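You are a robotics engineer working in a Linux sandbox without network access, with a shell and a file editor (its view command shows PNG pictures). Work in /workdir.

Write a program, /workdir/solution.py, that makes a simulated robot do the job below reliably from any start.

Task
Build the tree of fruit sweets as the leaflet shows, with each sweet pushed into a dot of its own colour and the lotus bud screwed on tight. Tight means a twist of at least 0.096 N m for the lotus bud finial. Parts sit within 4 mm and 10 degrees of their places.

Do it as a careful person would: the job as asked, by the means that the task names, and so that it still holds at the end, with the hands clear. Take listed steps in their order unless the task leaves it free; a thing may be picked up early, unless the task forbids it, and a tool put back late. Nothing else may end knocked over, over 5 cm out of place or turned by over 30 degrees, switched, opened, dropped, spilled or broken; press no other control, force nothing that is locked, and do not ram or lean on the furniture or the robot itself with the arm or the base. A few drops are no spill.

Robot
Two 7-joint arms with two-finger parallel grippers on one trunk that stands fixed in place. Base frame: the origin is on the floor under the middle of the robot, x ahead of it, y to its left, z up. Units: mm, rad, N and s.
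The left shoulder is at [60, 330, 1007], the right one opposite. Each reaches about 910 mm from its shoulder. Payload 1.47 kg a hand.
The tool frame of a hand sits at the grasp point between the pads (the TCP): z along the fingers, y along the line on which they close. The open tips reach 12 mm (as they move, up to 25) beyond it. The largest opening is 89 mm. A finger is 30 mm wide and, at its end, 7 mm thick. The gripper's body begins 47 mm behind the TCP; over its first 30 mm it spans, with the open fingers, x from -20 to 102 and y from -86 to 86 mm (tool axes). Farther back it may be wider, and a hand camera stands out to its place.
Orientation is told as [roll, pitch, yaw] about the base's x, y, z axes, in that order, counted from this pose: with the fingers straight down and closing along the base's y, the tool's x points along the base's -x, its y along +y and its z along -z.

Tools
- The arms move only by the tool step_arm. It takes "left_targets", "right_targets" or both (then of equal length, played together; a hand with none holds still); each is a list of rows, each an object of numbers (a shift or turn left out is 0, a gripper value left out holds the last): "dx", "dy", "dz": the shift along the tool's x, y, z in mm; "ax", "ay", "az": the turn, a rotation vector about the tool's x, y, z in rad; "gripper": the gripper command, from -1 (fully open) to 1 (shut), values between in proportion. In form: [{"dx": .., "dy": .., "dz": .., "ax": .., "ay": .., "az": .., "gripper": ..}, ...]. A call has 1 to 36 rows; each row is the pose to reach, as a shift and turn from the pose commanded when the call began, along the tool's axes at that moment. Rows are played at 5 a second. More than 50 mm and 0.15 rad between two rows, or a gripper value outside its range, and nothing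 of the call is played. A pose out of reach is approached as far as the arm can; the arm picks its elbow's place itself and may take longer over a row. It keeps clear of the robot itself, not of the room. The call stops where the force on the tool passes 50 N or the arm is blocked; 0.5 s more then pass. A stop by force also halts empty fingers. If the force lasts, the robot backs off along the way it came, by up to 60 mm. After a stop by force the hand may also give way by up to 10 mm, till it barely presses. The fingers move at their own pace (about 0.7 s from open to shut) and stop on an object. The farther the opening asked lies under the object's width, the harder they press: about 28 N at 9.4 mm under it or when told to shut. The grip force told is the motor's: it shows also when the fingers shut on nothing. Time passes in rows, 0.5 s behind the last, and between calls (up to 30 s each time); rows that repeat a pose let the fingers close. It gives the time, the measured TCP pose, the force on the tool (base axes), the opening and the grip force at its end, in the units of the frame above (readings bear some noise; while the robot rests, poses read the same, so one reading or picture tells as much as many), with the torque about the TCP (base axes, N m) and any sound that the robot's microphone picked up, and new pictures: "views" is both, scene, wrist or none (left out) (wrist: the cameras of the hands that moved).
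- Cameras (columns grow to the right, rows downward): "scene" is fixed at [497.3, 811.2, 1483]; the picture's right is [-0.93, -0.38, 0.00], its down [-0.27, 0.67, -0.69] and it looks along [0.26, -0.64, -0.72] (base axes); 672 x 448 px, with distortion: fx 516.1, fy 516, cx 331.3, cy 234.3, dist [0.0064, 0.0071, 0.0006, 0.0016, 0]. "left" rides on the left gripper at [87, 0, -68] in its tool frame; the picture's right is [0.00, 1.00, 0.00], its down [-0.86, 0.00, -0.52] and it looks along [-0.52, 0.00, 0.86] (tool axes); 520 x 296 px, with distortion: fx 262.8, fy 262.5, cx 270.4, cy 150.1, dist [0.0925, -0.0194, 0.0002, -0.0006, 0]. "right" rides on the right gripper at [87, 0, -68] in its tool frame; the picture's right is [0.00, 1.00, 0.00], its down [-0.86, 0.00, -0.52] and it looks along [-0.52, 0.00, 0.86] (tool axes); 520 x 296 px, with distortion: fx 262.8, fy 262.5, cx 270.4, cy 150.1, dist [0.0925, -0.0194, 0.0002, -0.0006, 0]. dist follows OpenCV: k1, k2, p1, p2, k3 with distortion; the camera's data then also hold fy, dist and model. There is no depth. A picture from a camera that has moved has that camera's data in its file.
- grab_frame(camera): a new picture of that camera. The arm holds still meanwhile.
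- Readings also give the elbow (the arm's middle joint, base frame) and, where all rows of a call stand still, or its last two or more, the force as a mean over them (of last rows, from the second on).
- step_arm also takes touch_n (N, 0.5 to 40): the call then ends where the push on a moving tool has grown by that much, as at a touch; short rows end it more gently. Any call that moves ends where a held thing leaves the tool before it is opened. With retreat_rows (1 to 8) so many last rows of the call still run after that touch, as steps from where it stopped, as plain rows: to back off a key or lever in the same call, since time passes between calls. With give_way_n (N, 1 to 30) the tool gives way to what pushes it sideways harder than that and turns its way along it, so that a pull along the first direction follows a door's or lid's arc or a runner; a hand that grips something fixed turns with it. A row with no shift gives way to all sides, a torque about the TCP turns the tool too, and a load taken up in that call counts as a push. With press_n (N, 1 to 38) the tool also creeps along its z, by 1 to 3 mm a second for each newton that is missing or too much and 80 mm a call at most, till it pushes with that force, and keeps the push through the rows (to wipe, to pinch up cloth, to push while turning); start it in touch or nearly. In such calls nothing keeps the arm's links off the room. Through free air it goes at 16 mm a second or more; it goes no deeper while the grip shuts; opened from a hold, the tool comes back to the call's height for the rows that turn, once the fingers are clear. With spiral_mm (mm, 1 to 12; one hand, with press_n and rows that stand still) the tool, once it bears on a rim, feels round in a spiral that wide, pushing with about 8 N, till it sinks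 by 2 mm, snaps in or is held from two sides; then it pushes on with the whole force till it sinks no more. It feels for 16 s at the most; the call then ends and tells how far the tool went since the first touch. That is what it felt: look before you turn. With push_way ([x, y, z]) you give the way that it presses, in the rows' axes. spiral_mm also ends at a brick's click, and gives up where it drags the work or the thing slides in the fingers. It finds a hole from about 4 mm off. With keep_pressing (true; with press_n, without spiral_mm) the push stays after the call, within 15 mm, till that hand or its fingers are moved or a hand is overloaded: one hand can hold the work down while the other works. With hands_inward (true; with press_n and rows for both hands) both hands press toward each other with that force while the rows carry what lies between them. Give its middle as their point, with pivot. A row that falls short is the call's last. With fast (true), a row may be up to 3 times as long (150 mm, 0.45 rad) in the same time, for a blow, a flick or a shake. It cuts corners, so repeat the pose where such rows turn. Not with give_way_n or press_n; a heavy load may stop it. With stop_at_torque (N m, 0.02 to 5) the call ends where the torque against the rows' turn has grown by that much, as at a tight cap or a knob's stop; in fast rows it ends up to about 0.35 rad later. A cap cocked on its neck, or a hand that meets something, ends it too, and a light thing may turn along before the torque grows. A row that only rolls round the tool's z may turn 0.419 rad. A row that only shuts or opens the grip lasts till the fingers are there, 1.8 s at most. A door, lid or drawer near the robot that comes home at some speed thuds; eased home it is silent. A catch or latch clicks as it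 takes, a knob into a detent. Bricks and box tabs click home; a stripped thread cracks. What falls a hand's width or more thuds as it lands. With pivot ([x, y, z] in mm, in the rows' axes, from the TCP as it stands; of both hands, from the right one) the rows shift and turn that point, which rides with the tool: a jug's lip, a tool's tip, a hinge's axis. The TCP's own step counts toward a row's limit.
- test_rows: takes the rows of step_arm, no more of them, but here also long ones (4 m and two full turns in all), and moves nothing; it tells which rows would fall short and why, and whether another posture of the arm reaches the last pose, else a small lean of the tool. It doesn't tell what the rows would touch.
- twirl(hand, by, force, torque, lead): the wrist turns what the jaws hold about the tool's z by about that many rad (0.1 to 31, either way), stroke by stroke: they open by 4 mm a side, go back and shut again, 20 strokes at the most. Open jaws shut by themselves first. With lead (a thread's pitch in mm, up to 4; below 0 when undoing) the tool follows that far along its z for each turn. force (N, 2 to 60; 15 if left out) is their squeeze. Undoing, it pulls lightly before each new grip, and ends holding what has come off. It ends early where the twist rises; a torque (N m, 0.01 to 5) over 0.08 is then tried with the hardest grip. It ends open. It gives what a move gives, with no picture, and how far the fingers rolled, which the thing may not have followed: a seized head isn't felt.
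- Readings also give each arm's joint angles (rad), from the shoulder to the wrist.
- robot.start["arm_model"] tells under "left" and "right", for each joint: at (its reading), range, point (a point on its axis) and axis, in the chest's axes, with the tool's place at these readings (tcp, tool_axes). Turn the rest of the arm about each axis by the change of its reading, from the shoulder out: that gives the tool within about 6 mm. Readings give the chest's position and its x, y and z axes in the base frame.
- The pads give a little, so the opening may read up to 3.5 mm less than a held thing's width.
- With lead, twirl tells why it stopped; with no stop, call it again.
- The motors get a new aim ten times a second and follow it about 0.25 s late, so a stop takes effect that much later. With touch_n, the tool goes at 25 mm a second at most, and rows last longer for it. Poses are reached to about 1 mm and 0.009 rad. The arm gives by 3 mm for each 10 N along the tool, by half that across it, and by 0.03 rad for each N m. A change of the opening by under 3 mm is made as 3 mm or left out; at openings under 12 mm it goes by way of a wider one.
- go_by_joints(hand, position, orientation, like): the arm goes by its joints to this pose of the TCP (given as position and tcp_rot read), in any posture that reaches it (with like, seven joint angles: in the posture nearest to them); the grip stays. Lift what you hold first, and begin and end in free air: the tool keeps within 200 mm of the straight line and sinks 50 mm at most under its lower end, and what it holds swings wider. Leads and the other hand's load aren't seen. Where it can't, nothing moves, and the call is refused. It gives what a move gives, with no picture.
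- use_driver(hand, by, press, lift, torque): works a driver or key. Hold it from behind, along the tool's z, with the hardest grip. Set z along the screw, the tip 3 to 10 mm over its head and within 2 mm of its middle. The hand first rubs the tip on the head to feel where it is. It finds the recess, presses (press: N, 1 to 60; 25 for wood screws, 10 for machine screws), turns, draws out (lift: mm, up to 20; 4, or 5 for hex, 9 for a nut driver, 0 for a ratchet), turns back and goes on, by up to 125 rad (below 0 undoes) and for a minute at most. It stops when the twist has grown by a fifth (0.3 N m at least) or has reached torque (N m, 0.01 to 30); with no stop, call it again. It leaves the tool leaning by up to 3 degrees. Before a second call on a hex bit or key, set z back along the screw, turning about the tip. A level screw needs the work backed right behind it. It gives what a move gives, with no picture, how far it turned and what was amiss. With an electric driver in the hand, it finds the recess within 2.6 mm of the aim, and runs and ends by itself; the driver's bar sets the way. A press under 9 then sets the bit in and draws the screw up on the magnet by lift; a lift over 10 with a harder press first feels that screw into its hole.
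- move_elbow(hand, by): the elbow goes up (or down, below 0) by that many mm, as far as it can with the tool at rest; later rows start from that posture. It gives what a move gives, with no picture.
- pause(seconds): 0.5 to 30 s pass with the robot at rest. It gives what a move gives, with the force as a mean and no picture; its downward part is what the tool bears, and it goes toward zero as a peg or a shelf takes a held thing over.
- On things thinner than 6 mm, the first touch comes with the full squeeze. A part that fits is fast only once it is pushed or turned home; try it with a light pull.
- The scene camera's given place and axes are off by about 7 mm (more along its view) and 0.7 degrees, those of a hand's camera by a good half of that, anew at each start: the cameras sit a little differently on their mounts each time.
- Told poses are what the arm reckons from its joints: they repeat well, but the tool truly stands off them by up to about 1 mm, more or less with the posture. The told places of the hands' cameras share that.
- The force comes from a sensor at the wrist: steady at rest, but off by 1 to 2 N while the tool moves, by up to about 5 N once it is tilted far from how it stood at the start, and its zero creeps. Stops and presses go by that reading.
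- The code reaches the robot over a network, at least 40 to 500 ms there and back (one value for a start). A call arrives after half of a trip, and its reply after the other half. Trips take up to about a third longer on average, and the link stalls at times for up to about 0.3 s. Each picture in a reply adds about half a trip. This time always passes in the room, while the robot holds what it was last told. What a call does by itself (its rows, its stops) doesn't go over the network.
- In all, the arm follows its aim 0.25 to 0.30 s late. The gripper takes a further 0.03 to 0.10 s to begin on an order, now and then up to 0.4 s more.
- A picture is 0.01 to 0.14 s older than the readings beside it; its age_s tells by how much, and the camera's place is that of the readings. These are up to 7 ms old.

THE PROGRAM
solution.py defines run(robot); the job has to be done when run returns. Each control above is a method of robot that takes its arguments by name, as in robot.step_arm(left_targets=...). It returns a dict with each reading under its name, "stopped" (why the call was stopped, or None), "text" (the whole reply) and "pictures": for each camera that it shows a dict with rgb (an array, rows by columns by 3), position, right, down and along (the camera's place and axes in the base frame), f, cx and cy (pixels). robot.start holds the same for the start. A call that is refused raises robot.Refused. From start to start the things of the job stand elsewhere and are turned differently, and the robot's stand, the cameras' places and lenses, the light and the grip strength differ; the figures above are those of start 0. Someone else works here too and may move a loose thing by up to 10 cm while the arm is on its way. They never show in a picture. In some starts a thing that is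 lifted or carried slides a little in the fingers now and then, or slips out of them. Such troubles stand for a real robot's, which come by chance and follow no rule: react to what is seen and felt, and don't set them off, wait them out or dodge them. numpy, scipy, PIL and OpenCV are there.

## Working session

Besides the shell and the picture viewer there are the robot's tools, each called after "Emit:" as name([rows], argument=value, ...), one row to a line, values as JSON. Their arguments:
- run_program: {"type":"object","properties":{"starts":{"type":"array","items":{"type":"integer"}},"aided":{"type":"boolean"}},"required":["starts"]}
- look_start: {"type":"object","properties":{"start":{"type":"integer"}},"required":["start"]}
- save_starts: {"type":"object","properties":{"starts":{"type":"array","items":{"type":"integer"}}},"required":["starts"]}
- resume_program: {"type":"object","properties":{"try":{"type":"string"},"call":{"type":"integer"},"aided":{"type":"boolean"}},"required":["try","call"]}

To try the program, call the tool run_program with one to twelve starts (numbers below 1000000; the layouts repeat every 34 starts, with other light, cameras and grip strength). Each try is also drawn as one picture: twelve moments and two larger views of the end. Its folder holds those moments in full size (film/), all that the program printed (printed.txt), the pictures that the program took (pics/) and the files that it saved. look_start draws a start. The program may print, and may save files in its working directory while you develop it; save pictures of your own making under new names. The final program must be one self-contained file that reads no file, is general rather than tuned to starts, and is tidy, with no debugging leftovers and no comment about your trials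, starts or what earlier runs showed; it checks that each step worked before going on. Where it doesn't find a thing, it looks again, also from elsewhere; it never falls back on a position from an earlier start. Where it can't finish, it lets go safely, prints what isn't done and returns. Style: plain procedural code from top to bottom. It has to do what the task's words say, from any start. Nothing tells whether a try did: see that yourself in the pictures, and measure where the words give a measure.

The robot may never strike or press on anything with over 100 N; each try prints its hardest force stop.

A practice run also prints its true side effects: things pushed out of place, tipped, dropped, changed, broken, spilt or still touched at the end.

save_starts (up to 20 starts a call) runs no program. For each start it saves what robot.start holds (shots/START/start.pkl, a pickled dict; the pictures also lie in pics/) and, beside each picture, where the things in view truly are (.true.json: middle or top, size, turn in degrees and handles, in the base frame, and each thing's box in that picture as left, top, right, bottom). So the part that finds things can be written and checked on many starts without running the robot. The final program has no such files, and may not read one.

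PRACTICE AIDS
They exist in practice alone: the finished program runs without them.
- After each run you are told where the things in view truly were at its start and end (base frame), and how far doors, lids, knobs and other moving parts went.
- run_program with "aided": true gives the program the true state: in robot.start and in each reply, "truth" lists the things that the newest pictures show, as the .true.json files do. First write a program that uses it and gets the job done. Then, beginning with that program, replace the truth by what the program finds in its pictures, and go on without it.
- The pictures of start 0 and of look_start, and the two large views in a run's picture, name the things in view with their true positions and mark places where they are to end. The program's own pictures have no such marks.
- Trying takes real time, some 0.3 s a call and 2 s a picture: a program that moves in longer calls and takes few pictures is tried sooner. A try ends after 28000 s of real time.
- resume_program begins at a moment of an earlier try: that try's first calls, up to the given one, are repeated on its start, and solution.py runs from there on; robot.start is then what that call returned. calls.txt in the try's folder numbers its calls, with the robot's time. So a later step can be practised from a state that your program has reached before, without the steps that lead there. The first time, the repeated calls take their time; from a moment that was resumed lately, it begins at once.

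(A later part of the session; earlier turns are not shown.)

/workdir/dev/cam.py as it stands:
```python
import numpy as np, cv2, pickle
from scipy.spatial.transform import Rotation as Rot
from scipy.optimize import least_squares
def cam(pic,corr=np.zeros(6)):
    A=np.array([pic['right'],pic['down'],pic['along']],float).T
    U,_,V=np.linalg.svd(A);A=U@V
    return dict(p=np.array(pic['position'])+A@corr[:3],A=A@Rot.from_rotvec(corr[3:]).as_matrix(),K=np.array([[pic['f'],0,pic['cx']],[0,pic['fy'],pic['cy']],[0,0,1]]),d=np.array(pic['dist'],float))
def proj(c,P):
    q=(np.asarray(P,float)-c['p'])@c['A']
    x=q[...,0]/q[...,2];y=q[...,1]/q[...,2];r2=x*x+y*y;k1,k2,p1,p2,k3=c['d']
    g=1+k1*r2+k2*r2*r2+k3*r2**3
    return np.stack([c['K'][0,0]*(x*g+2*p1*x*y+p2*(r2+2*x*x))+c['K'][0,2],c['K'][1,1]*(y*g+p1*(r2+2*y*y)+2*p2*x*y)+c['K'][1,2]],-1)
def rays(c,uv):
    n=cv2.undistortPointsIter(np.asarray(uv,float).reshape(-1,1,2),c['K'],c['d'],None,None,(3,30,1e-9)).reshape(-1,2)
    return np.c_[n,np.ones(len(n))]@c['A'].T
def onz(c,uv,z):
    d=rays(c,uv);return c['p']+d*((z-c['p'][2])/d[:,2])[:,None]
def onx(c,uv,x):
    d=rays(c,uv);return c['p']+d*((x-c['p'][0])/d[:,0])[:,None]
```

View /workdir/v/a.png

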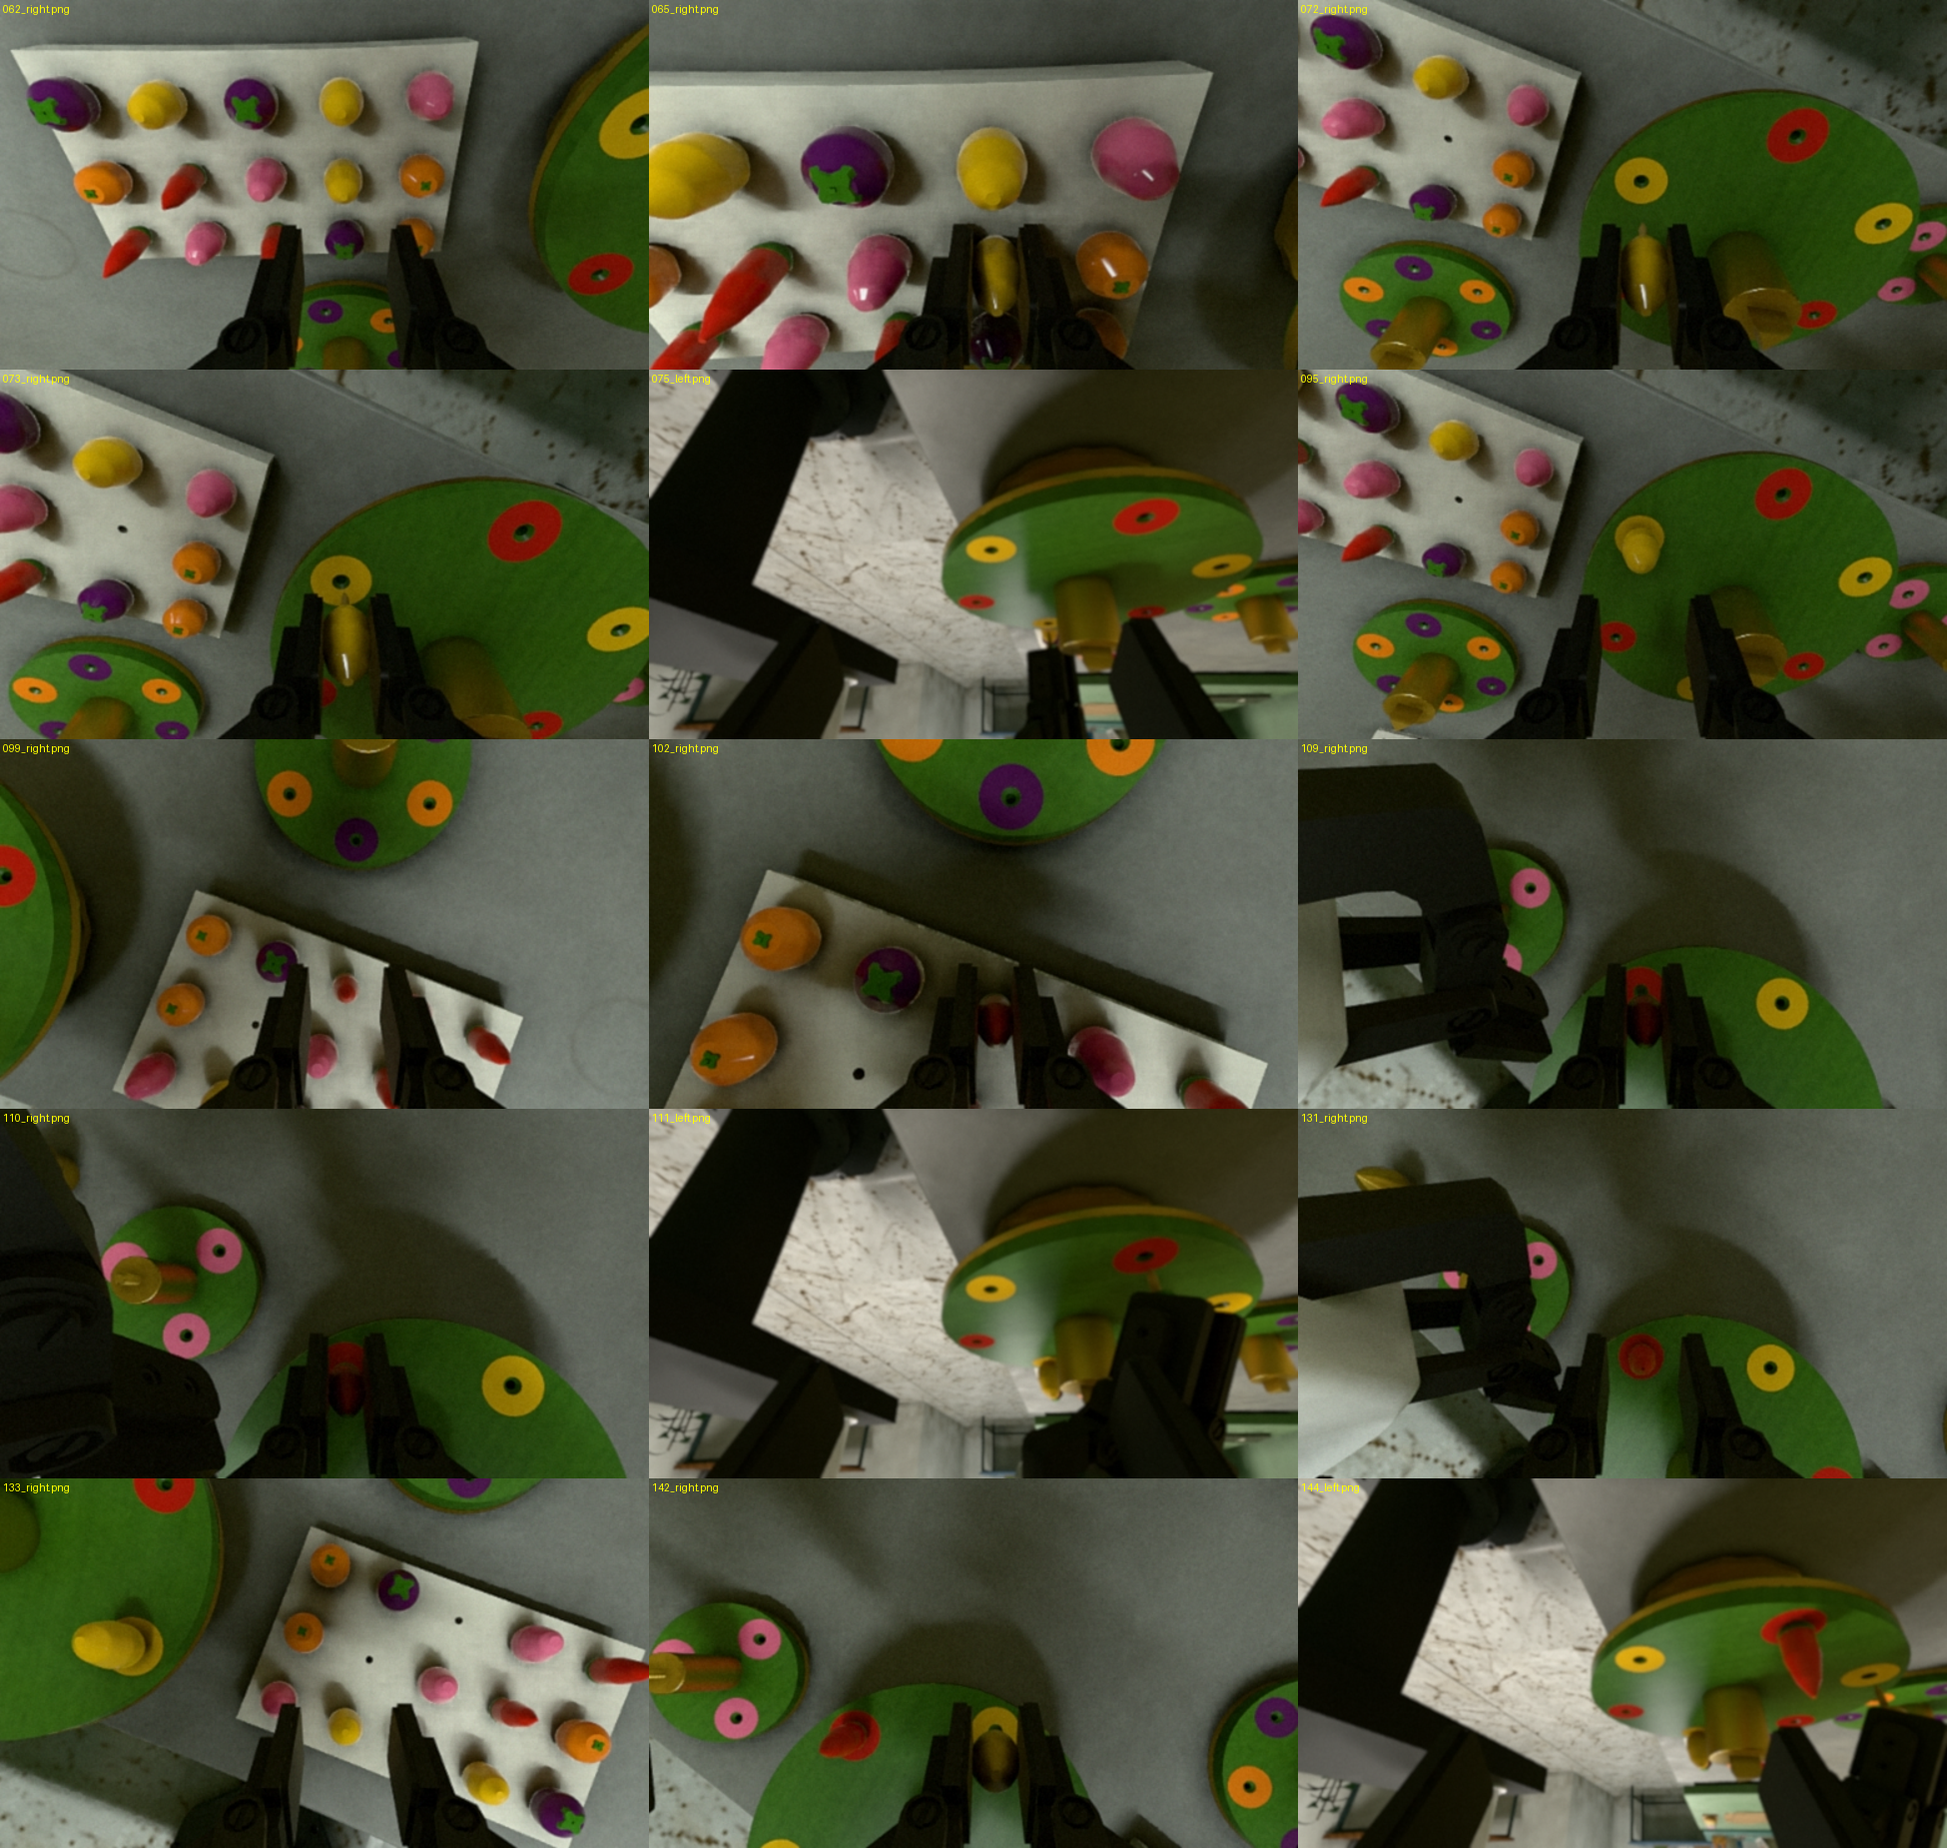

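```bash
cd /workdir; cat > dev/m3.py <<'E'
import sys;sys.path.insert(0,'dev')
from cam import *
R0=np.diag([-1.,1,-1])
L=pickle.load(open('runs/005_start0/log.pkl','rb'))
corr=np.load('dev/corr0.npy'); print(corr)
ims=[]
for t,r in L:
    if t in('ped','post') and r.get('pictures') and 'left' in r['pictures']:
        pic=r['pictures']['left'];c=cam(pic,corr)
        p=np.array(r['left_position']);R=Rot.from_euler('xyz',r['left_tcp_rot']).as_matrix()@R0
        s=4
        y,z=np.meshgrid(np.arange(-80,80,1/s),np.arange(35,-65,-1/s))
        P=np.stack([y*0+15,y,z],-1)@R.T+p
        uv=proj(c,P).astype(np.float32)
        im=cv2.remap(pic['rgb'],uv[...,0],uv[...,1],cv2.INTER_CUBIC)
        im=(255*(im/255.)**.5).astype(np.uint8)
        for k in range(0,160,10): im[:,k*s]=im[:,k*s]//2+(np.array([0,0,127]) if k!=80 else np.array([127,0,0]))
        for k in range(5,100,10): im[k*s]=im[k*s]//2+(np.array([0,0,127]) if k!=35 else np.array([127,0,0]))
        ims.append(im);print(t,r['left_gripper_width'])
cv2.imwrite('v/a.png',np.vstack([np.hstack(ims[:2]),np.hstack((ims+ims)[2:4])])[...,::-1])
E
python dev/m3.py
python - <<'E'
import pickle,numpy as np
for s in range(34):
    d=pickle.load(open(f'/workdir/shots/{s}/start.pkl','rb'))
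    print(s,d['left_position'],d['left_tcp_rot'],d['left_joint angles'][6],d['right_position'],d['right_tcp_rot'],d['right_joint angles'][6],d['chest position'],d['arm_model']['left']['point'][0])
E
```

```text
[ 9.93167406e-02  4.90968576e-03  5.36837942e+00 -7.89385003e-03
 -2.17064229e-03 -1.15788473e-03]
ped 88.7
ped 40.3
post 69.7
0 [413.0, 208.7, 1056.0] [0.0, 0.0, 0.0] -2.716 [420.7, -193.6, 1051.5] [0.0, 0.0, -0.002] -2.419 [0.2, -0.1, 1007.0] [60.0, 330.0, 0.0]
1 [429.8, 171.2, 996.0] [0.0, 0.002, -0.002] -2.681 [426.0, -181.4, 1024.7] [0.0, 0.0, 0.0] -2.433 [0.0, 0.1, 1006.9] [60.0, 330.0, 0.0]
2 [436.9, 153.3, 992.7] [0.0, 0.002, 0.002] -2.662 [436.1, -156.1, 1057.2] [0.0, -0.002, -0.002] -2.44 [-0.2, -0.2, 1007.0] [60.0, 330.0, 0.0]
3 [492.4, 207.2, 994.8] [0.0, 0.0, 0.0] -2.44 [415.6, -203.8, 1049.1] [0.0, 0.0, -0.002] -2.416 [0.2, 0.1, 1006.8] [60.0, 330.0, 0.0]
4 [447.8, 117.8, 983.6] [0.0, 0.0, -0.002] -2.637 [429.1, -174.4, 1002.9] [-0.004, 0.0, -0.002] -2.436 [0.0, -0.1, 1007.1] [60.0, 330.0, 0.0]
5 [434.9, 159.3, 1015.7] [-0.002, -0.002, 0.0] -2.667 [545.9, -321.8, 997.9] [0.0, 0.0, 0.0] -2.693 [0.0, 0.0, 1007.1] [60.0, 330.0, 0.0]
6 [443.7, 131.5, 1026.7] [-0.002, 0.0, 0.0] -2.616 [530.5, -257.7, 996.1] [0.0, 0.0, -0.002] -2.69 [-0.0, 0.0, 1007.1] [60.0, 330.0, 0.0]
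7 [488.3, 217.6, 976.8] [-0.002, -0.002, 0.0] -2.398 [436.0, -155.7, 1050.9] [0.0, -0.002, -0.002] -2.436 [-0.2, 0.0, 1007.1] [60.0, 330.0, 0.0]
8 [442.1, 137.4, 1052.2] [0.0, 0.0, 0.0] -2.621 [423.3, -188.3, 1066.9] [0.0, 0.0, -0.002] -2.428 [0.0, -0.1, 1007.1] [60.0, 330.0, 0.0]
9 [408.0, 218.7, 1083.8] [0.0, 0.001, 0.0] -2.637 [436.4, -155.4, 1065.8] [0.0, -0.002, -0.002] -2.443 [-0.2, -0.3, 1007.1] [60.0, 330.0, 0.0]
10 [437.5, 150.9, 989.4] [0.0, 0.0, 0.0] -2.66 [417.8, -200.8, 1039.7] [-0.002, -0.003, -0.004] -2.409 [0.2, -0.1, 1007.0] [60.0, 330.0, 0.0]
11 [424.7, 181.4, 1027.8] [-0.002, 0.004, -0.004] -2.69 [404.9, -224.2, 1044.1] [-0.002, 0.0, 0.0] -2.414 [0.0, 0.1, 1007.0] [60.0, 330.0, 0.0]
12 [460.1, 206.6, 1061.1] [0.0, 0.0, 0.0] -2.658 [403.8, -225.9, 1082.9] [0.0, 0.0, 0.0] -2.428 [-0.1, 0.1, 1007.0] [60.0, 330.0, 0.0]
13 [434.2, 159.5, 1019.2] [0.0, 0.0, 0.0] -2.665 [492.1, -243.5, 991.3] [0.0, 0.0, -0.002] -2.756 [-0.1, 0.0, 1006.9] [60.0, 330.0, 0.0]
14 [555.3, 222.3, 979.0] [0.0, -0.002, -0.002] -2.445 [408.3, -217.5, 1063.3] [0.002, 0.0, 0.0] -2.426 [0.2, -0.0, 1007.1] [60.0, 330.0, 0.0]
15 [448.3, 219.2, 1032.9] [0.002, 0.0, -0.002] -2.592 [431.4, -253.3, 1028.6] [0.002, 0.002, -0.003] -2.328 [0.1, 0.0, 1007.0] [60.0, 330.0, 0.0]
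16 [428.6, 175.8, 1006.5] [-0.002, -0.002, 0.0] -2.684 [419.5, -195.4, 1047.0] [0.0, -0.002, -0.002] -2.416 [-0.0, -0.1, 1007.0] [60.0, 330.0, 0.0]
17 [438.5, 148.3, 1056.9] [0.0, 0.002, 0.0] -2.651 [451.6, -190.6, 997.1] [0.0, -0.002, -0.002] -2.374 [-0.0, -0.1, 1007.1] [60.0, 330.0, 0.0]
18 [465.7, 215.2, 1029.4] [0.0, 0.0, -0.002] -2.641 [431.0, -168.4, 1055.0] [0.0, 0.0, -0.002] -2.429 [-0.0, 0.1, 1007.0] [60.0, 330.0, 0.0]
19 [423.0, 187.7, 1063.9] [0.0, 0.0, -0.002] -2.695 [426.6, -180.5, 1030.5] [0.0, 0.0, -0.002] -2.435 [-0.1, 0.0, 1006.9] [60.0, 330.0, 0.0]
20 [435.1, 157.6, 1042.6] [0.0, 0.0, 0.0] -2.662 [422.8, -188.5, 1038.3] [0.0, 0.0, -0.002] -2.428 [0.1, 0.1, 1007.0] [60.0, 330.0, 0.0]
21 [443.8, 133.1, 1004.1] [0.0, -0.002, 0.0] -2.637 [485.1, -208.4, 980.9] [0.0, 0.0, 0.0] -2.719 [0.1, -0.1, 1007.1] [60.0, 330.0, 0.0]
22 [428.6, 173.7, 1043.1] [0.0, 0.0, -0.002] -2.679 [499.7, -276.7, 989.0] [0.0, 0.002, 0.002] -2.777 [-0.0, -0.0, 1007.0] [60.0, 330.0, 0.0]
23 [426.6, 179.0, 1005.4] [0.0, 0.0, -0.002] -2.686 [482.0, -236.6, 984.7] [0.002, 0.0, -0.003] -2.702 [-0.1, -0.1, 1007.1] [60.0, 330.0, 0.0]
24 [438.3, 148.4, 1059.6] [0.002, 0.002, -0.001] -2.653 [435.1, -158.8, 1029.5] [0.004, -0.002, -0.004] -2.456 [-0.0, 0.0, 1007.0] [60.0, 330.0, 0.0]
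25 [486.6, 165.0, 976.5] [0.0, -0.002, -0.002] -2.777 [420.1, -194.7, 1012.9] [0.0, 0.0, 0.0] -2.421 [-0.1, 0.1, 1007.0] [60.0, 330.0, 0.0]
26 [433.6, 160.6, 1030.9] [0.0, 0.002, 0.0] -2.665 [412.5, -210.2, 1050.7] [0.0, -0.002, 0.0] -2.417 [0.1, 0.2, 1007.0] [60.0, 330.0, 0.0]
27 [376.1, 106.5, 1071.5] [0.004, 0.0, -0.004] -2.489 [429.0, -174.3, 1022.8] [0.0, 0.0, -0.002] -2.436 [-0.1, 0.1, 1007.1] [60.0, 330.0, 0.0]
28 [442.5, 136.0, 1055.5] [0.0, 0.0, 0.0] -2.609 [391.6, -246.8, 1084.5] [0.0, -0.002, -0.002] -2.424 [-0.2, -0.1, 1007.0] [60.0, 330.0, 0.0]
29 [487.9, 216.8, 1003.3] [0.0, 0.0, -0.002] -2.449 [421.1, -192.0, 1049.9] [0.0, 0.0, -0.002] -2.419 [-0.1, 0.1, 1007.1] [60.0, 330.0, 0.0]
30 [372.6, 120.6, 1077.1] [0.0, 0.0, 0.0] -2.417 [416.0, -203.3, 1019.6] [0.0, 0.0, 0.0] -2.416 [-0.0, -0.0, 1006.9] [60.0, 330.0, 0.0]
31 [421.6, 191.0, 1053.9] [0.0, 0.0, 0.0] -2.697 [441.4, -140.9, 1002.7] [-0.002, 0.0, 0.0] -2.576 [-0.0, 0.0, 1007.0] [60.0, 330.0, 0.0]
32 [417.4, 199.8, 1047.6] [0.001, 0.002, -0.004] -2.707 [395.7, -239.2, 1068.9] [0.002, -0.002, 0.0] -2.423 [0.1, 0.2, 1007.2] [60.0, 330.0, 0.0]
33 [429.1, 173.2, 1067.8] [0.002, 0.002, -0.002] -2.681 [416.5, -200.8, 1029.0] [0.002, -0.002, 0.0] -2.417 [-0.2, -0.2, 1006.9] [60.0, 330.0, 0.0]
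```

View /workdir/v/a.png

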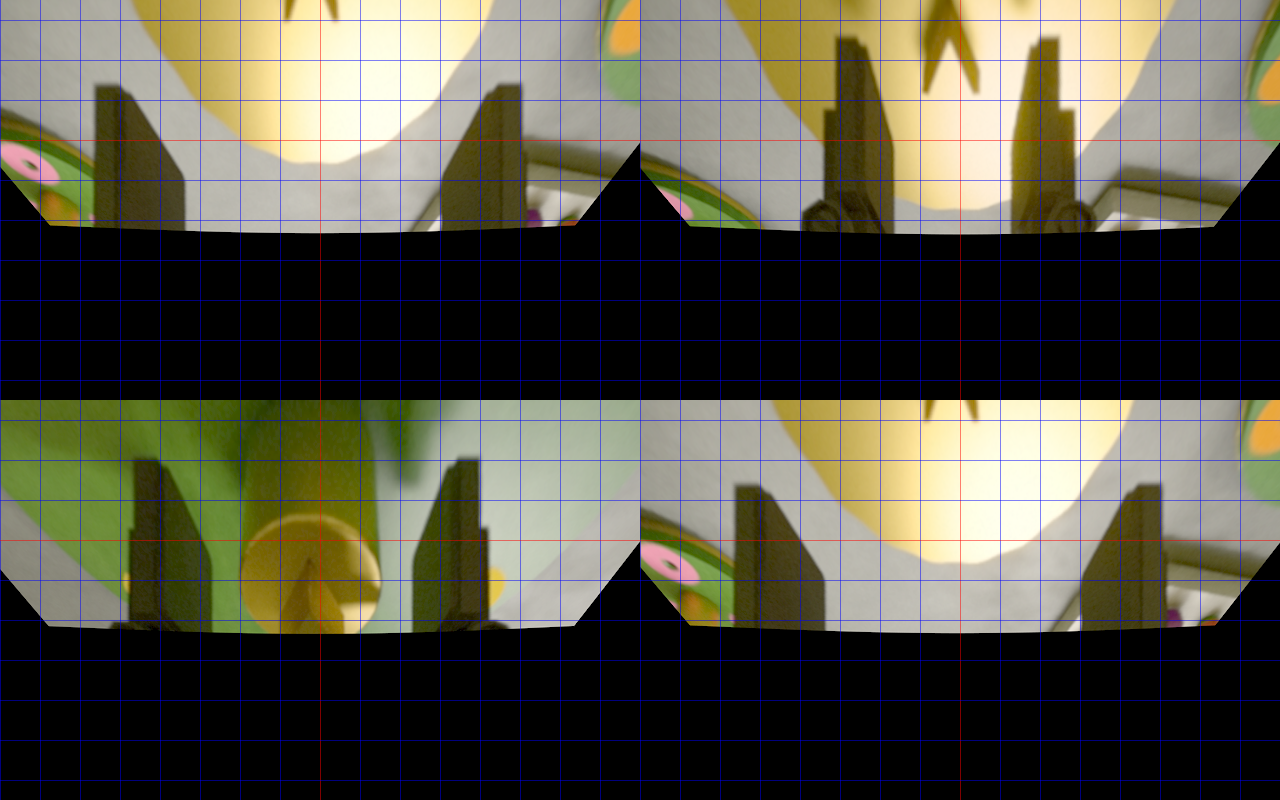

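```bash
cd /workdir; cat > dev/data.py <<'E'
import pickle,json,glob,numpy as np
def shot(s):
    d=pickle.load(open(f'/workdir/shots/{s}/start.pkl','rb'))
    T={}
    for c in('scene','left','right'):
        for t in json.load(open(f'/workdir/shots/{s}/pics/000_{c}.true.json'))['things']:
            T[(t['name'],tuple(t['centre']))]=t
    return d,list(T.values())
def one(T,n):
    o=[t for t in T if n in t['name']]
    return o[0] if o else None
E
cat > dev/m4.py <<'E'
import sys;sys.path.insert(0,'dev')
from cam import *
from data import *
import collections
rows=[]
for s in range(34):
    d,T=shot(s)
    names=collections.Counter(t['name'] for t in T)
    g=lambda n:(lambda t:(t['centre'][:2],t['yaw']) if t else None)(one(T,n))
    print(s,len(T),g('pedestal'),g('large'),g('medium'),g('small'),g('bud'),g('block'),g('leaflet'))
    # mosaic
    x,y=np.meshgrid(np.arange(500,960,2.),np.arange(640,-340,-2.),indexing='ij')
    r=[]
    for c in('left','right','scene'):
        pic=d['pictures'][c];k=cam(pic);P=np.stack([x,y,x*0+740],-1)
        uv=proj(k,P).astype(np.float32)
        r.append(cv2.remap(pic['rgb'],uv[...,0],uv[...,1],cv2.INTER_LINEAR)[::-1])
    rows.append(np.hstack(r))
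for i in range(5): cv2.imwrite(f'v/all{i}.png',np.vstack(rows[i*7:i*7+7])[...,::-1])
E
python dev/m4.py
```

```text
0 16 ([762.0, 177.0], -78.0) ([779.0, 398.0], -90.0) ([808.0, -13.0], -101.0) ([589.0, 361.0], -95.0) None None None
1 16 ([747.0, 145.0], -119.0) ([795.0, 374.0], -83.0) ([852.0, -58.0], -89.0) ([617.0, 318.0], -90.0) None None None
2 16 ([743.0, 161.0], -69.0) ([783.0, 395.0], -87.0) ([827.0, -52.0], -88.0) ([587.0, 334.0], -84.0) None None None
3 16 ([723.0, 166.0], -88.0) ([788.0, 405.0], -98.0) ([844.0, -70.0], -108.0) ([596.0, 320.0], -101.0) None None None
4 16 ([742.0, 151.0], -93.0) ([778.0, 362.0], -94.0) ([804.0, -48.0], -97.0) ([600.0, 346.0], -88.0) None None None
5 16 ([714.0, 140.0], -54.0) ([790.0, 363.0], -91.0) ([794.0, -120.0], -84.0) ([601.0, 341.0], -103.0) None None None
6 16 ([745.0, 166.0], -91.0) ([794.0, 403.0], -101.0) ([785.0, -111.0], -99.0) ([593.0, 335.0], -75.0) None None None
7 16 ([753.0, 176.0], -87.0) ([795.0, 387.0], -93.0) ([812.0, -41.0], -96.0) ([593.0, 328.0], -106.0) None None None
8 16 ([703.0, 128.0], -61.0) ([783.0, 409.0], -89.0) ([813.0, -111.0], -88.0) ([600.0, 304.0], -76.0) None None None
9 16 ([753.0, 191.0], -109.0) ([768.0, 446.0], -89.0) ([779.0, -7.0], -104.0) ([597.0, 248.0], -96.0) None None None
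10 16 ([714.0, 170.0], -55.0) ([791.0, 440.0], -90.0) ([835.0, -34.0], -67.0) ([591.0, 344.0], -96.0) None None None
11 16 ([702.0, 170.0], -110.0) ([795.0, 401.0], -82.0) ([824.0, -100.0], -91.0) ([593.0, 360.0], -90.0) None None None
12 16 ([767.0, 168.0], -111.0) ([784.0, 444.0], -80.0) ([799.0, -15.0], -97.0) ([579.0, 239.0], -87.0) None None None
13 16 ([698.0, 142.0], -81.0) ([804.0, 391.0], -88.0) ([815.0, -97.0], -76.0) ([612.0, 355.0], -91.0) None None None
14 16 ([709.0, 133.0], -109.0) ([812.0, 383.0], -89.0) ([824.0, -47.0], -96.0) ([589.0, 351.0], -77.0) None None None
15 16 ([742.0, 156.0], -96.0) ([800.0, 433.0], -87.0) ([830.0, -57.0], -100.0) ([599.0, 338.0], -79.0) None None None
16 16 ([758.0, 167.0], -64.0) ([797.0, 398.0], -85.0) ([830.0, -35.0], -86.0) ([595.0, 300.0], -89.0) None None None
17 16 ([727.0, 105.0], -84.0) ([789.0, 331.0], -98.0) ([838.0, -67.0], -82.0) ([599.0, 302.0], -82.0) None None None
18 16 ([721.0, 158.0], -57.0) ([786.0, 426.0], -96.0) ([802.0, -37.0], -96.0) ([597.0, 326.0], -92.0) None None None
19 16 ([749.0, 153.0], -97.0) ([802.0, 387.0], -81.0) ([783.0, -63.0], -88.0) ([597.0, 364.0], -70.0) None None None
20 16 ([752.0, 160.0], -84.0) ([772.0, 374.0], -87.0) ([792.0, -90.0], -120.0) ([596.0, 347.0], -86.0) None None None
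21 16 ([723.0, 158.0], -106.0) ([788.0, 447.0], -82.0) ([794.0, -38.0], -98.0) ([586.0, 343.0], -85.0) None None None
22 16 ([727.0, 131.0], -111.0) ([791.0, 411.0], -93.0) ([745.0, -52.0], -90.0) ([595.0, 339.0], -75.0) None None None
23 16 ([732.0, 166.0], -70.0) ([805.0, 382.0], -94.0) ([830.0, -60.0], -78.0) ([618.0, 339.0], -111.0) None None None
24 16 ([742.0, 180.0], -80.0) ([805.0, 415.0], -96.0) ([831.0, -87.0], -100.0) ([593.0, 267.0], -94.0) None None None
25 16 ([787.0, 161.0], -102.0) ([774.0, 400.0], -93.0) ([789.0, -12.0], -96.0) ([587.0, 341.0], -101.0) None None None
26 16 ([713.0, 189.0], -99.0) ([798.0, 441.0], -83.0) ([850.0, -35.0], -70.0) ([598.0, 352.0], -102.0) None None None
27 16 ([724.0, 128.0], -80.0) ([792.0, 339.0], -101.0) ([788.0, -71.0], -80.0) ([580.0, 355.0], -87.0) None None None
28 16 ([731.0, 120.0], -114.0) ([806.0, 382.0], -84.0) ([794.0, -91.0], -92.0) ([596.0, 308.0], -102.0) None None None
29 16 ([698.0, 128.0], -77.0) ([779.0, 355.0], -98.0) ([817.0, -41.0], -90.0) ([587.0, 332.0], -92.0) None None None
30 16 ([767.0, 173.0], -68.0) ([782.0, 388.0], -87.0) ([824.0, -68.0], -62.0) ([588.0, 333.0], -94.0) None None None
31 16 ([761.0, 152.0], -85.0) ([795.0, 380.0], -80.0) ([801.0, -58.0], -82.0) ([605.0, 290.0], -101.0) None None None
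32 16 ([713.0, 169.0], -72.0) ([791.0, 403.0], -102.0) ([795.0, -63.0], -86.0) ([584.0, 323.0], -94.0) None None None
33 16 ([712.0, 144.0], -75.0) ([787.0, 363.0], -81.0) ([805.0, -41.0], -103.0) ([595.0, 326.0], -97.0) None None None
```

View /workdir/v/all1.png

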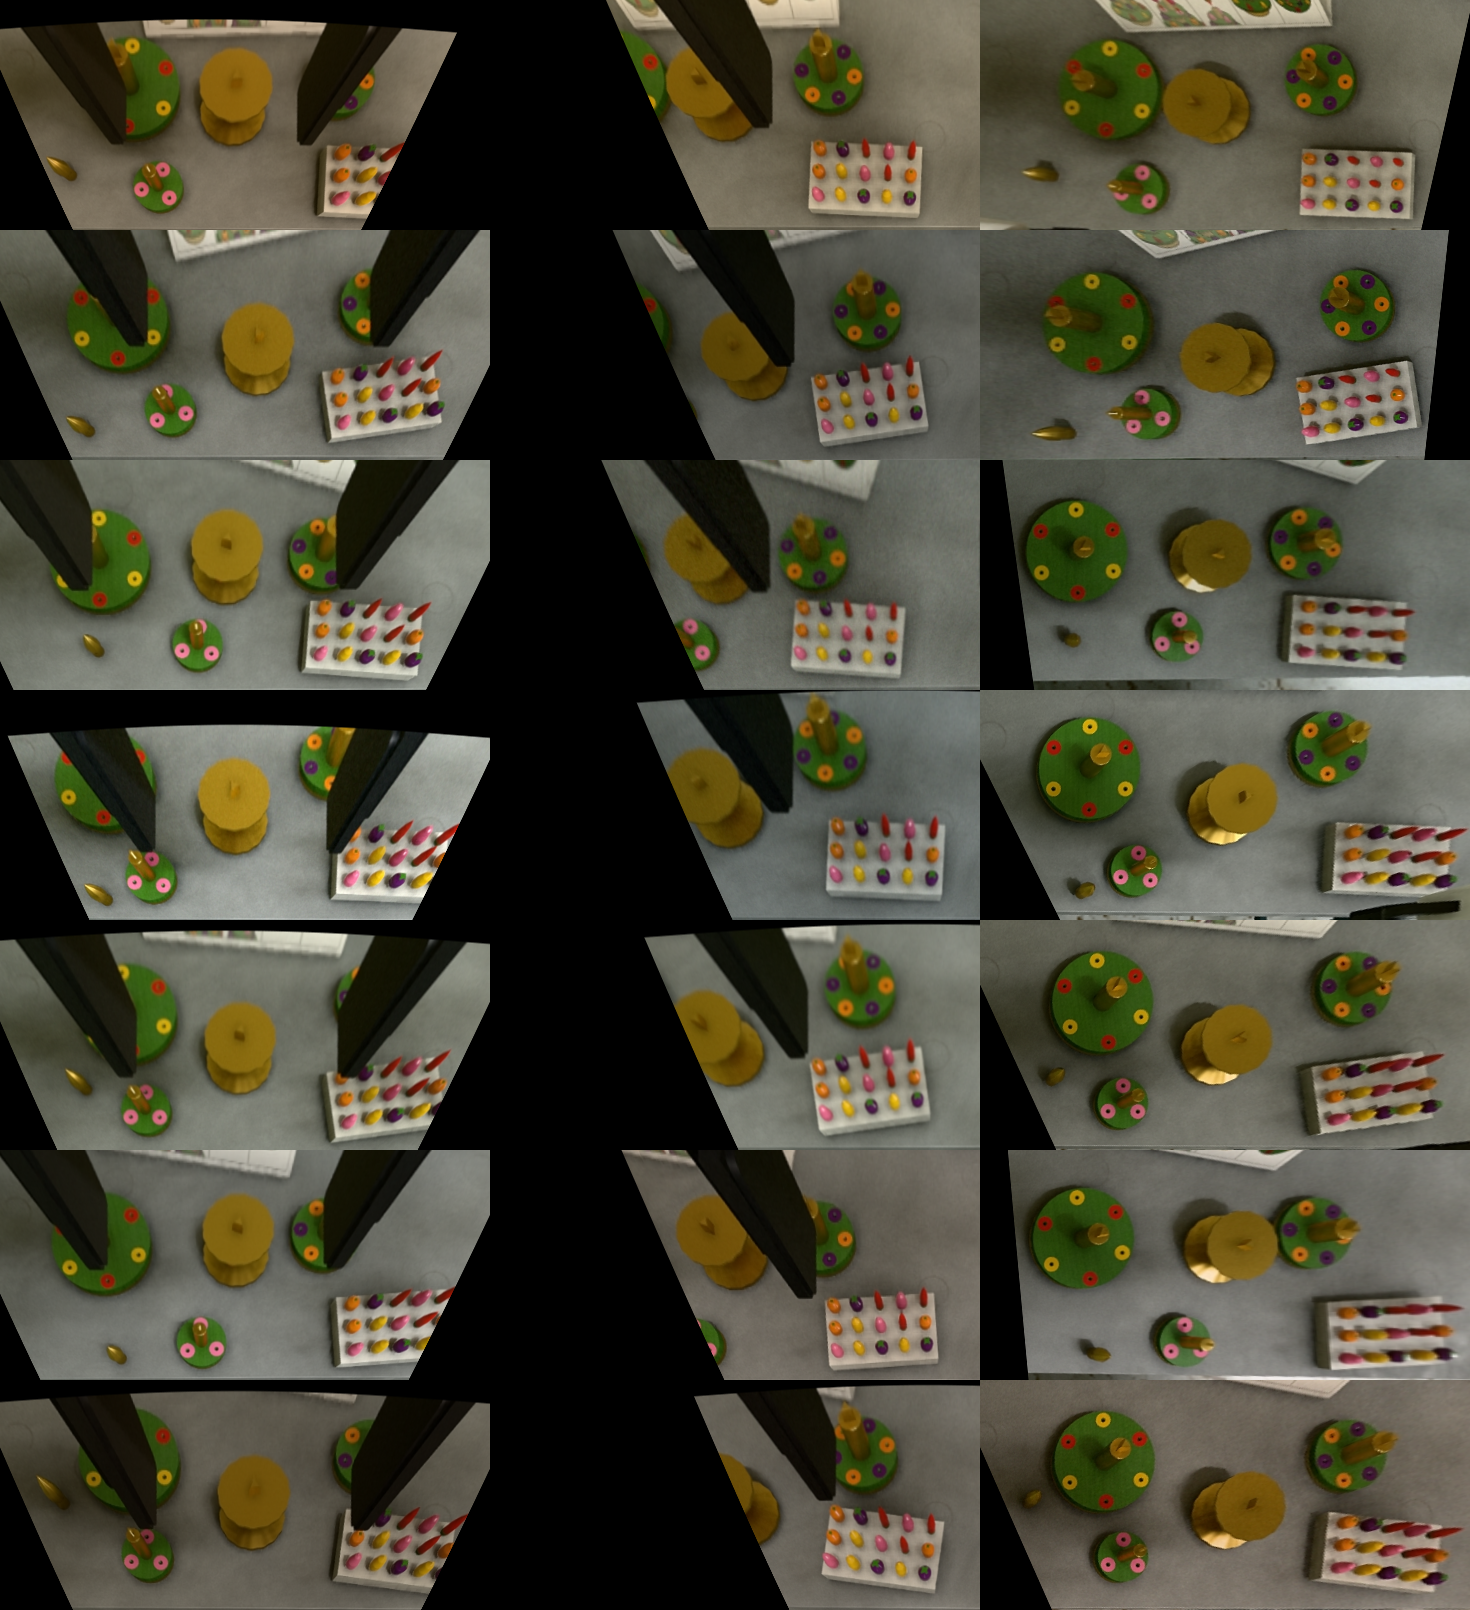

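```bash
cd /workdir; cat > dev/m5.py <<'E'
import sys;sys.path.insert(0,'dev')
from cam import *
from data import *
import collections
np.set_printoptions(suppress=True,precision=2,linewidth=200)
def white(pic):
    k=cam(pic);x,y=np.meshgrid(np.arange(530,900,10.),np.arange(-450,650,10.));P=np.stack([x,y,x*0+720],-1).reshape(-1,3)
    P=P[(P-k['p'])@k['A'][:,2]>50]
    uv=proj(k,P);h,w,_=pic['rgb'].shape;ok=(uv>0).all(1)&(uv[:,0]<w-1)&(uv[:,1]<h-1)
    c=pic['rgb'][uv[ok,1].astype(int),uv[ok,0].astype(int)].astype(float)
    c=c[(c.min(1)>.65*c.max(1))&(c.min(1)>50)]
    return np.median(c,0),len(c)
st=collections.defaultdict(list)
W=[]
for s in range(34):
    d,T=shot(s)
    for cn in('left','right','scene'):
        pic=d['pictures'][cn];k=cam(pic);wt,n=white(pic);W.append(wt)
        im=cv2.GaussianBlur(pic['rgb'].astype(np.float32)/wt.astype(np.float32),(0,0),.7);hsv=cv2.cvtColor(im,cv2.COLOR_RGB2HSV)
        def add(n,P):
            uv=proj(k,np.array(P,float));h,w,_=im.shape
            if (np.array(P)-k['p'])@k['A'][:,2]>50 and 2<uv[0]<w-3 and 2<uv[1]<h-3:
                u,v=np.round(uv).astype(int);p=hsv[v-2:v+3,u-2:u+3].reshape(-1,3);p=p[np.argsort(p[:,1]*p[:,2]*(1 if n=='green' else abs(p[:,0]-105)>35))[-3]]
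                if p[2]>.33: st[n].append(p)
        for t in T:
            c=np.array(t['centre'])
            if 'sweet' in t['name']: add(t['name'],c*[1,1,0]+[0,0,755])
            if 'pedestal' in t['name']: add('gold',c*[1,1,0]+[0,30,772])
            for nm,r,a0,cols in(('large',82,90,('yellow','red')*3),('medium',51,120,('orange','purple')*3),('small',34,90,('pink',)*3)):
                if nm in t['name']:
                    for i,col in enumerate(cols):
                        a=np.radians(t['yaw']+a0+360*i/len(cols));add('dot '+col,c*[1,1,0]+[r*np.cos(a),r*np.sin(a),735])
                        if nm=='large': add('green',c*[1,1,0]+[r*np.cos(a+.52),r*np.sin(a+.52),735])
W=np.array(W);print(np.percentile(W[:,1],[0,5,50,95,100]),np.percentile(W/W[:,1:2],[0,5,50,95,100],axis=0))
for n,v in st.items():
    v=np.array(v);v[:,0]=(v[:,0]+120)%360-120;print(f'{n:18}',len(v),*np.percentile(v,[3,10,50,90,97],axis=0).T)
L=pickle.load(open('runs/006_start0/log.pkl','rb'))
for t,r in L:
    for cn,p in (r.get('pictures') or {}).items():
        if cn=='right': print(t,white(p))
E
python dev/m5.py
```

```text
[ 77.   91.1 111.  127.  153. ] [[0.93 1.   0.8 ]
 [0.95 1.   0.82]
 [1.01 1.   0.89]
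 [1.08 1.   0.96]
 [1.1  1.   1.  ]]
gold               95 [43.42 43.74 44.4  45.4  45.58] [0.83 0.86 0.89 0.95 0.96] [0.9  0.94 1.1  1.23 1.25]
dot yellow         170 [45.74 46.37 47.55 55.16 84.49] [0.73 0.84 0.92 0.96 0.98] [0.68 1.08 1.51 1.73 1.81]
green              346 [44.27 80.91 89.63 92.99 94.16] [0.52 0.73 0.83 0.91 0.95] [0.55 0.6  0.74 0.87 1.  ]
dot red            179 [ 6.02  7.21 11.07 32.32 68.14] [0.77 0.86 0.96 0.98 0.99] [0.63 0.84 1.19 1.41 1.49]
mango sweet        300 [26.3  39.8  45.76 46.98 47.47] [0.17 0.6  0.94 0.97 0.98] [0.9  1.1  1.54 1.88 1.95]
chilli sweet       294 [-15.99   5.56   8.22  12.01  20.51] [0.07 0.32 0.92 0.96 0.98] [0.66 0.8  1.07 1.35 1.53]
dot orange         251 [30.19 30.77 32.02 44.5  61.32] [0.8  0.85 0.92 0.96 0.98] [0.65 0.86 1.5  1.73 1.83]
dot purple         240 [-64.64 -62.64 -57.26  45.13  86.32] [0.31 0.46 0.66 0.86 0.94] [0.44 0.48 0.56 0.81 1.1 ]
orange sweet       283 [18.79 26.46 29.96 31.37 32.79] [0.21 0.69 0.92 0.96 0.98] [0.91 1.09 1.54 1.85 1.93]
mangosteen sweet   281 [-65.92 -64.58 -55.5   42.9   64.74] [0.06 0.24 0.69 0.8  0.82] [0.4  0.46 0.61 1.11 1.69]
dot pink           206 [-24.29 -22.62 -19.84  38.4   63.48] [0.33 0.43 0.5  0.64 0.91] [0.79 0.99 1.74 1.97 2.07]
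above (array([119. , 124.5, 112. ]), 716)
at (array([119., 114., 102.]), 263)
grip (array([119., 121., 106.]), 265)
lift (array([121., 127., 115.]), 1138)
over (array([93., 97., 85.]), 527)
over (array([102. , 104.5,  91. ]), 374)
snap (array([101. , 105. ,  92.5]), 304)
 (array([88.5, 92. , 78.5]), 560)
above (array([105., 110.,  99.]), 549)
at (array([94., 98., 85.]), 308)
grip (array([95., 99., 86.]), 309)
lift (array([109., 114., 103.]), 700)
over (array([92., 98., 86.]), 409)
over (array([83., 87., 76.]), 347)
snap (array([88., 92., 80.]), 383)
 (array([92., 98., 85.]), 513)
above (array([112., 116., 105.]), 420)
at (array([128., 125., 112.]), 251)
grip (array([125., 125., 111.]), 275)
lift (array([113., 118., 107.]), 553)
over (array([82., 87., 75.]), 569)
over (array([84., 88., 76.]), 517)
snap (array([81., 86., 75.]), 516)
 (array([78. , 83.5, 71. ]), 594)
```

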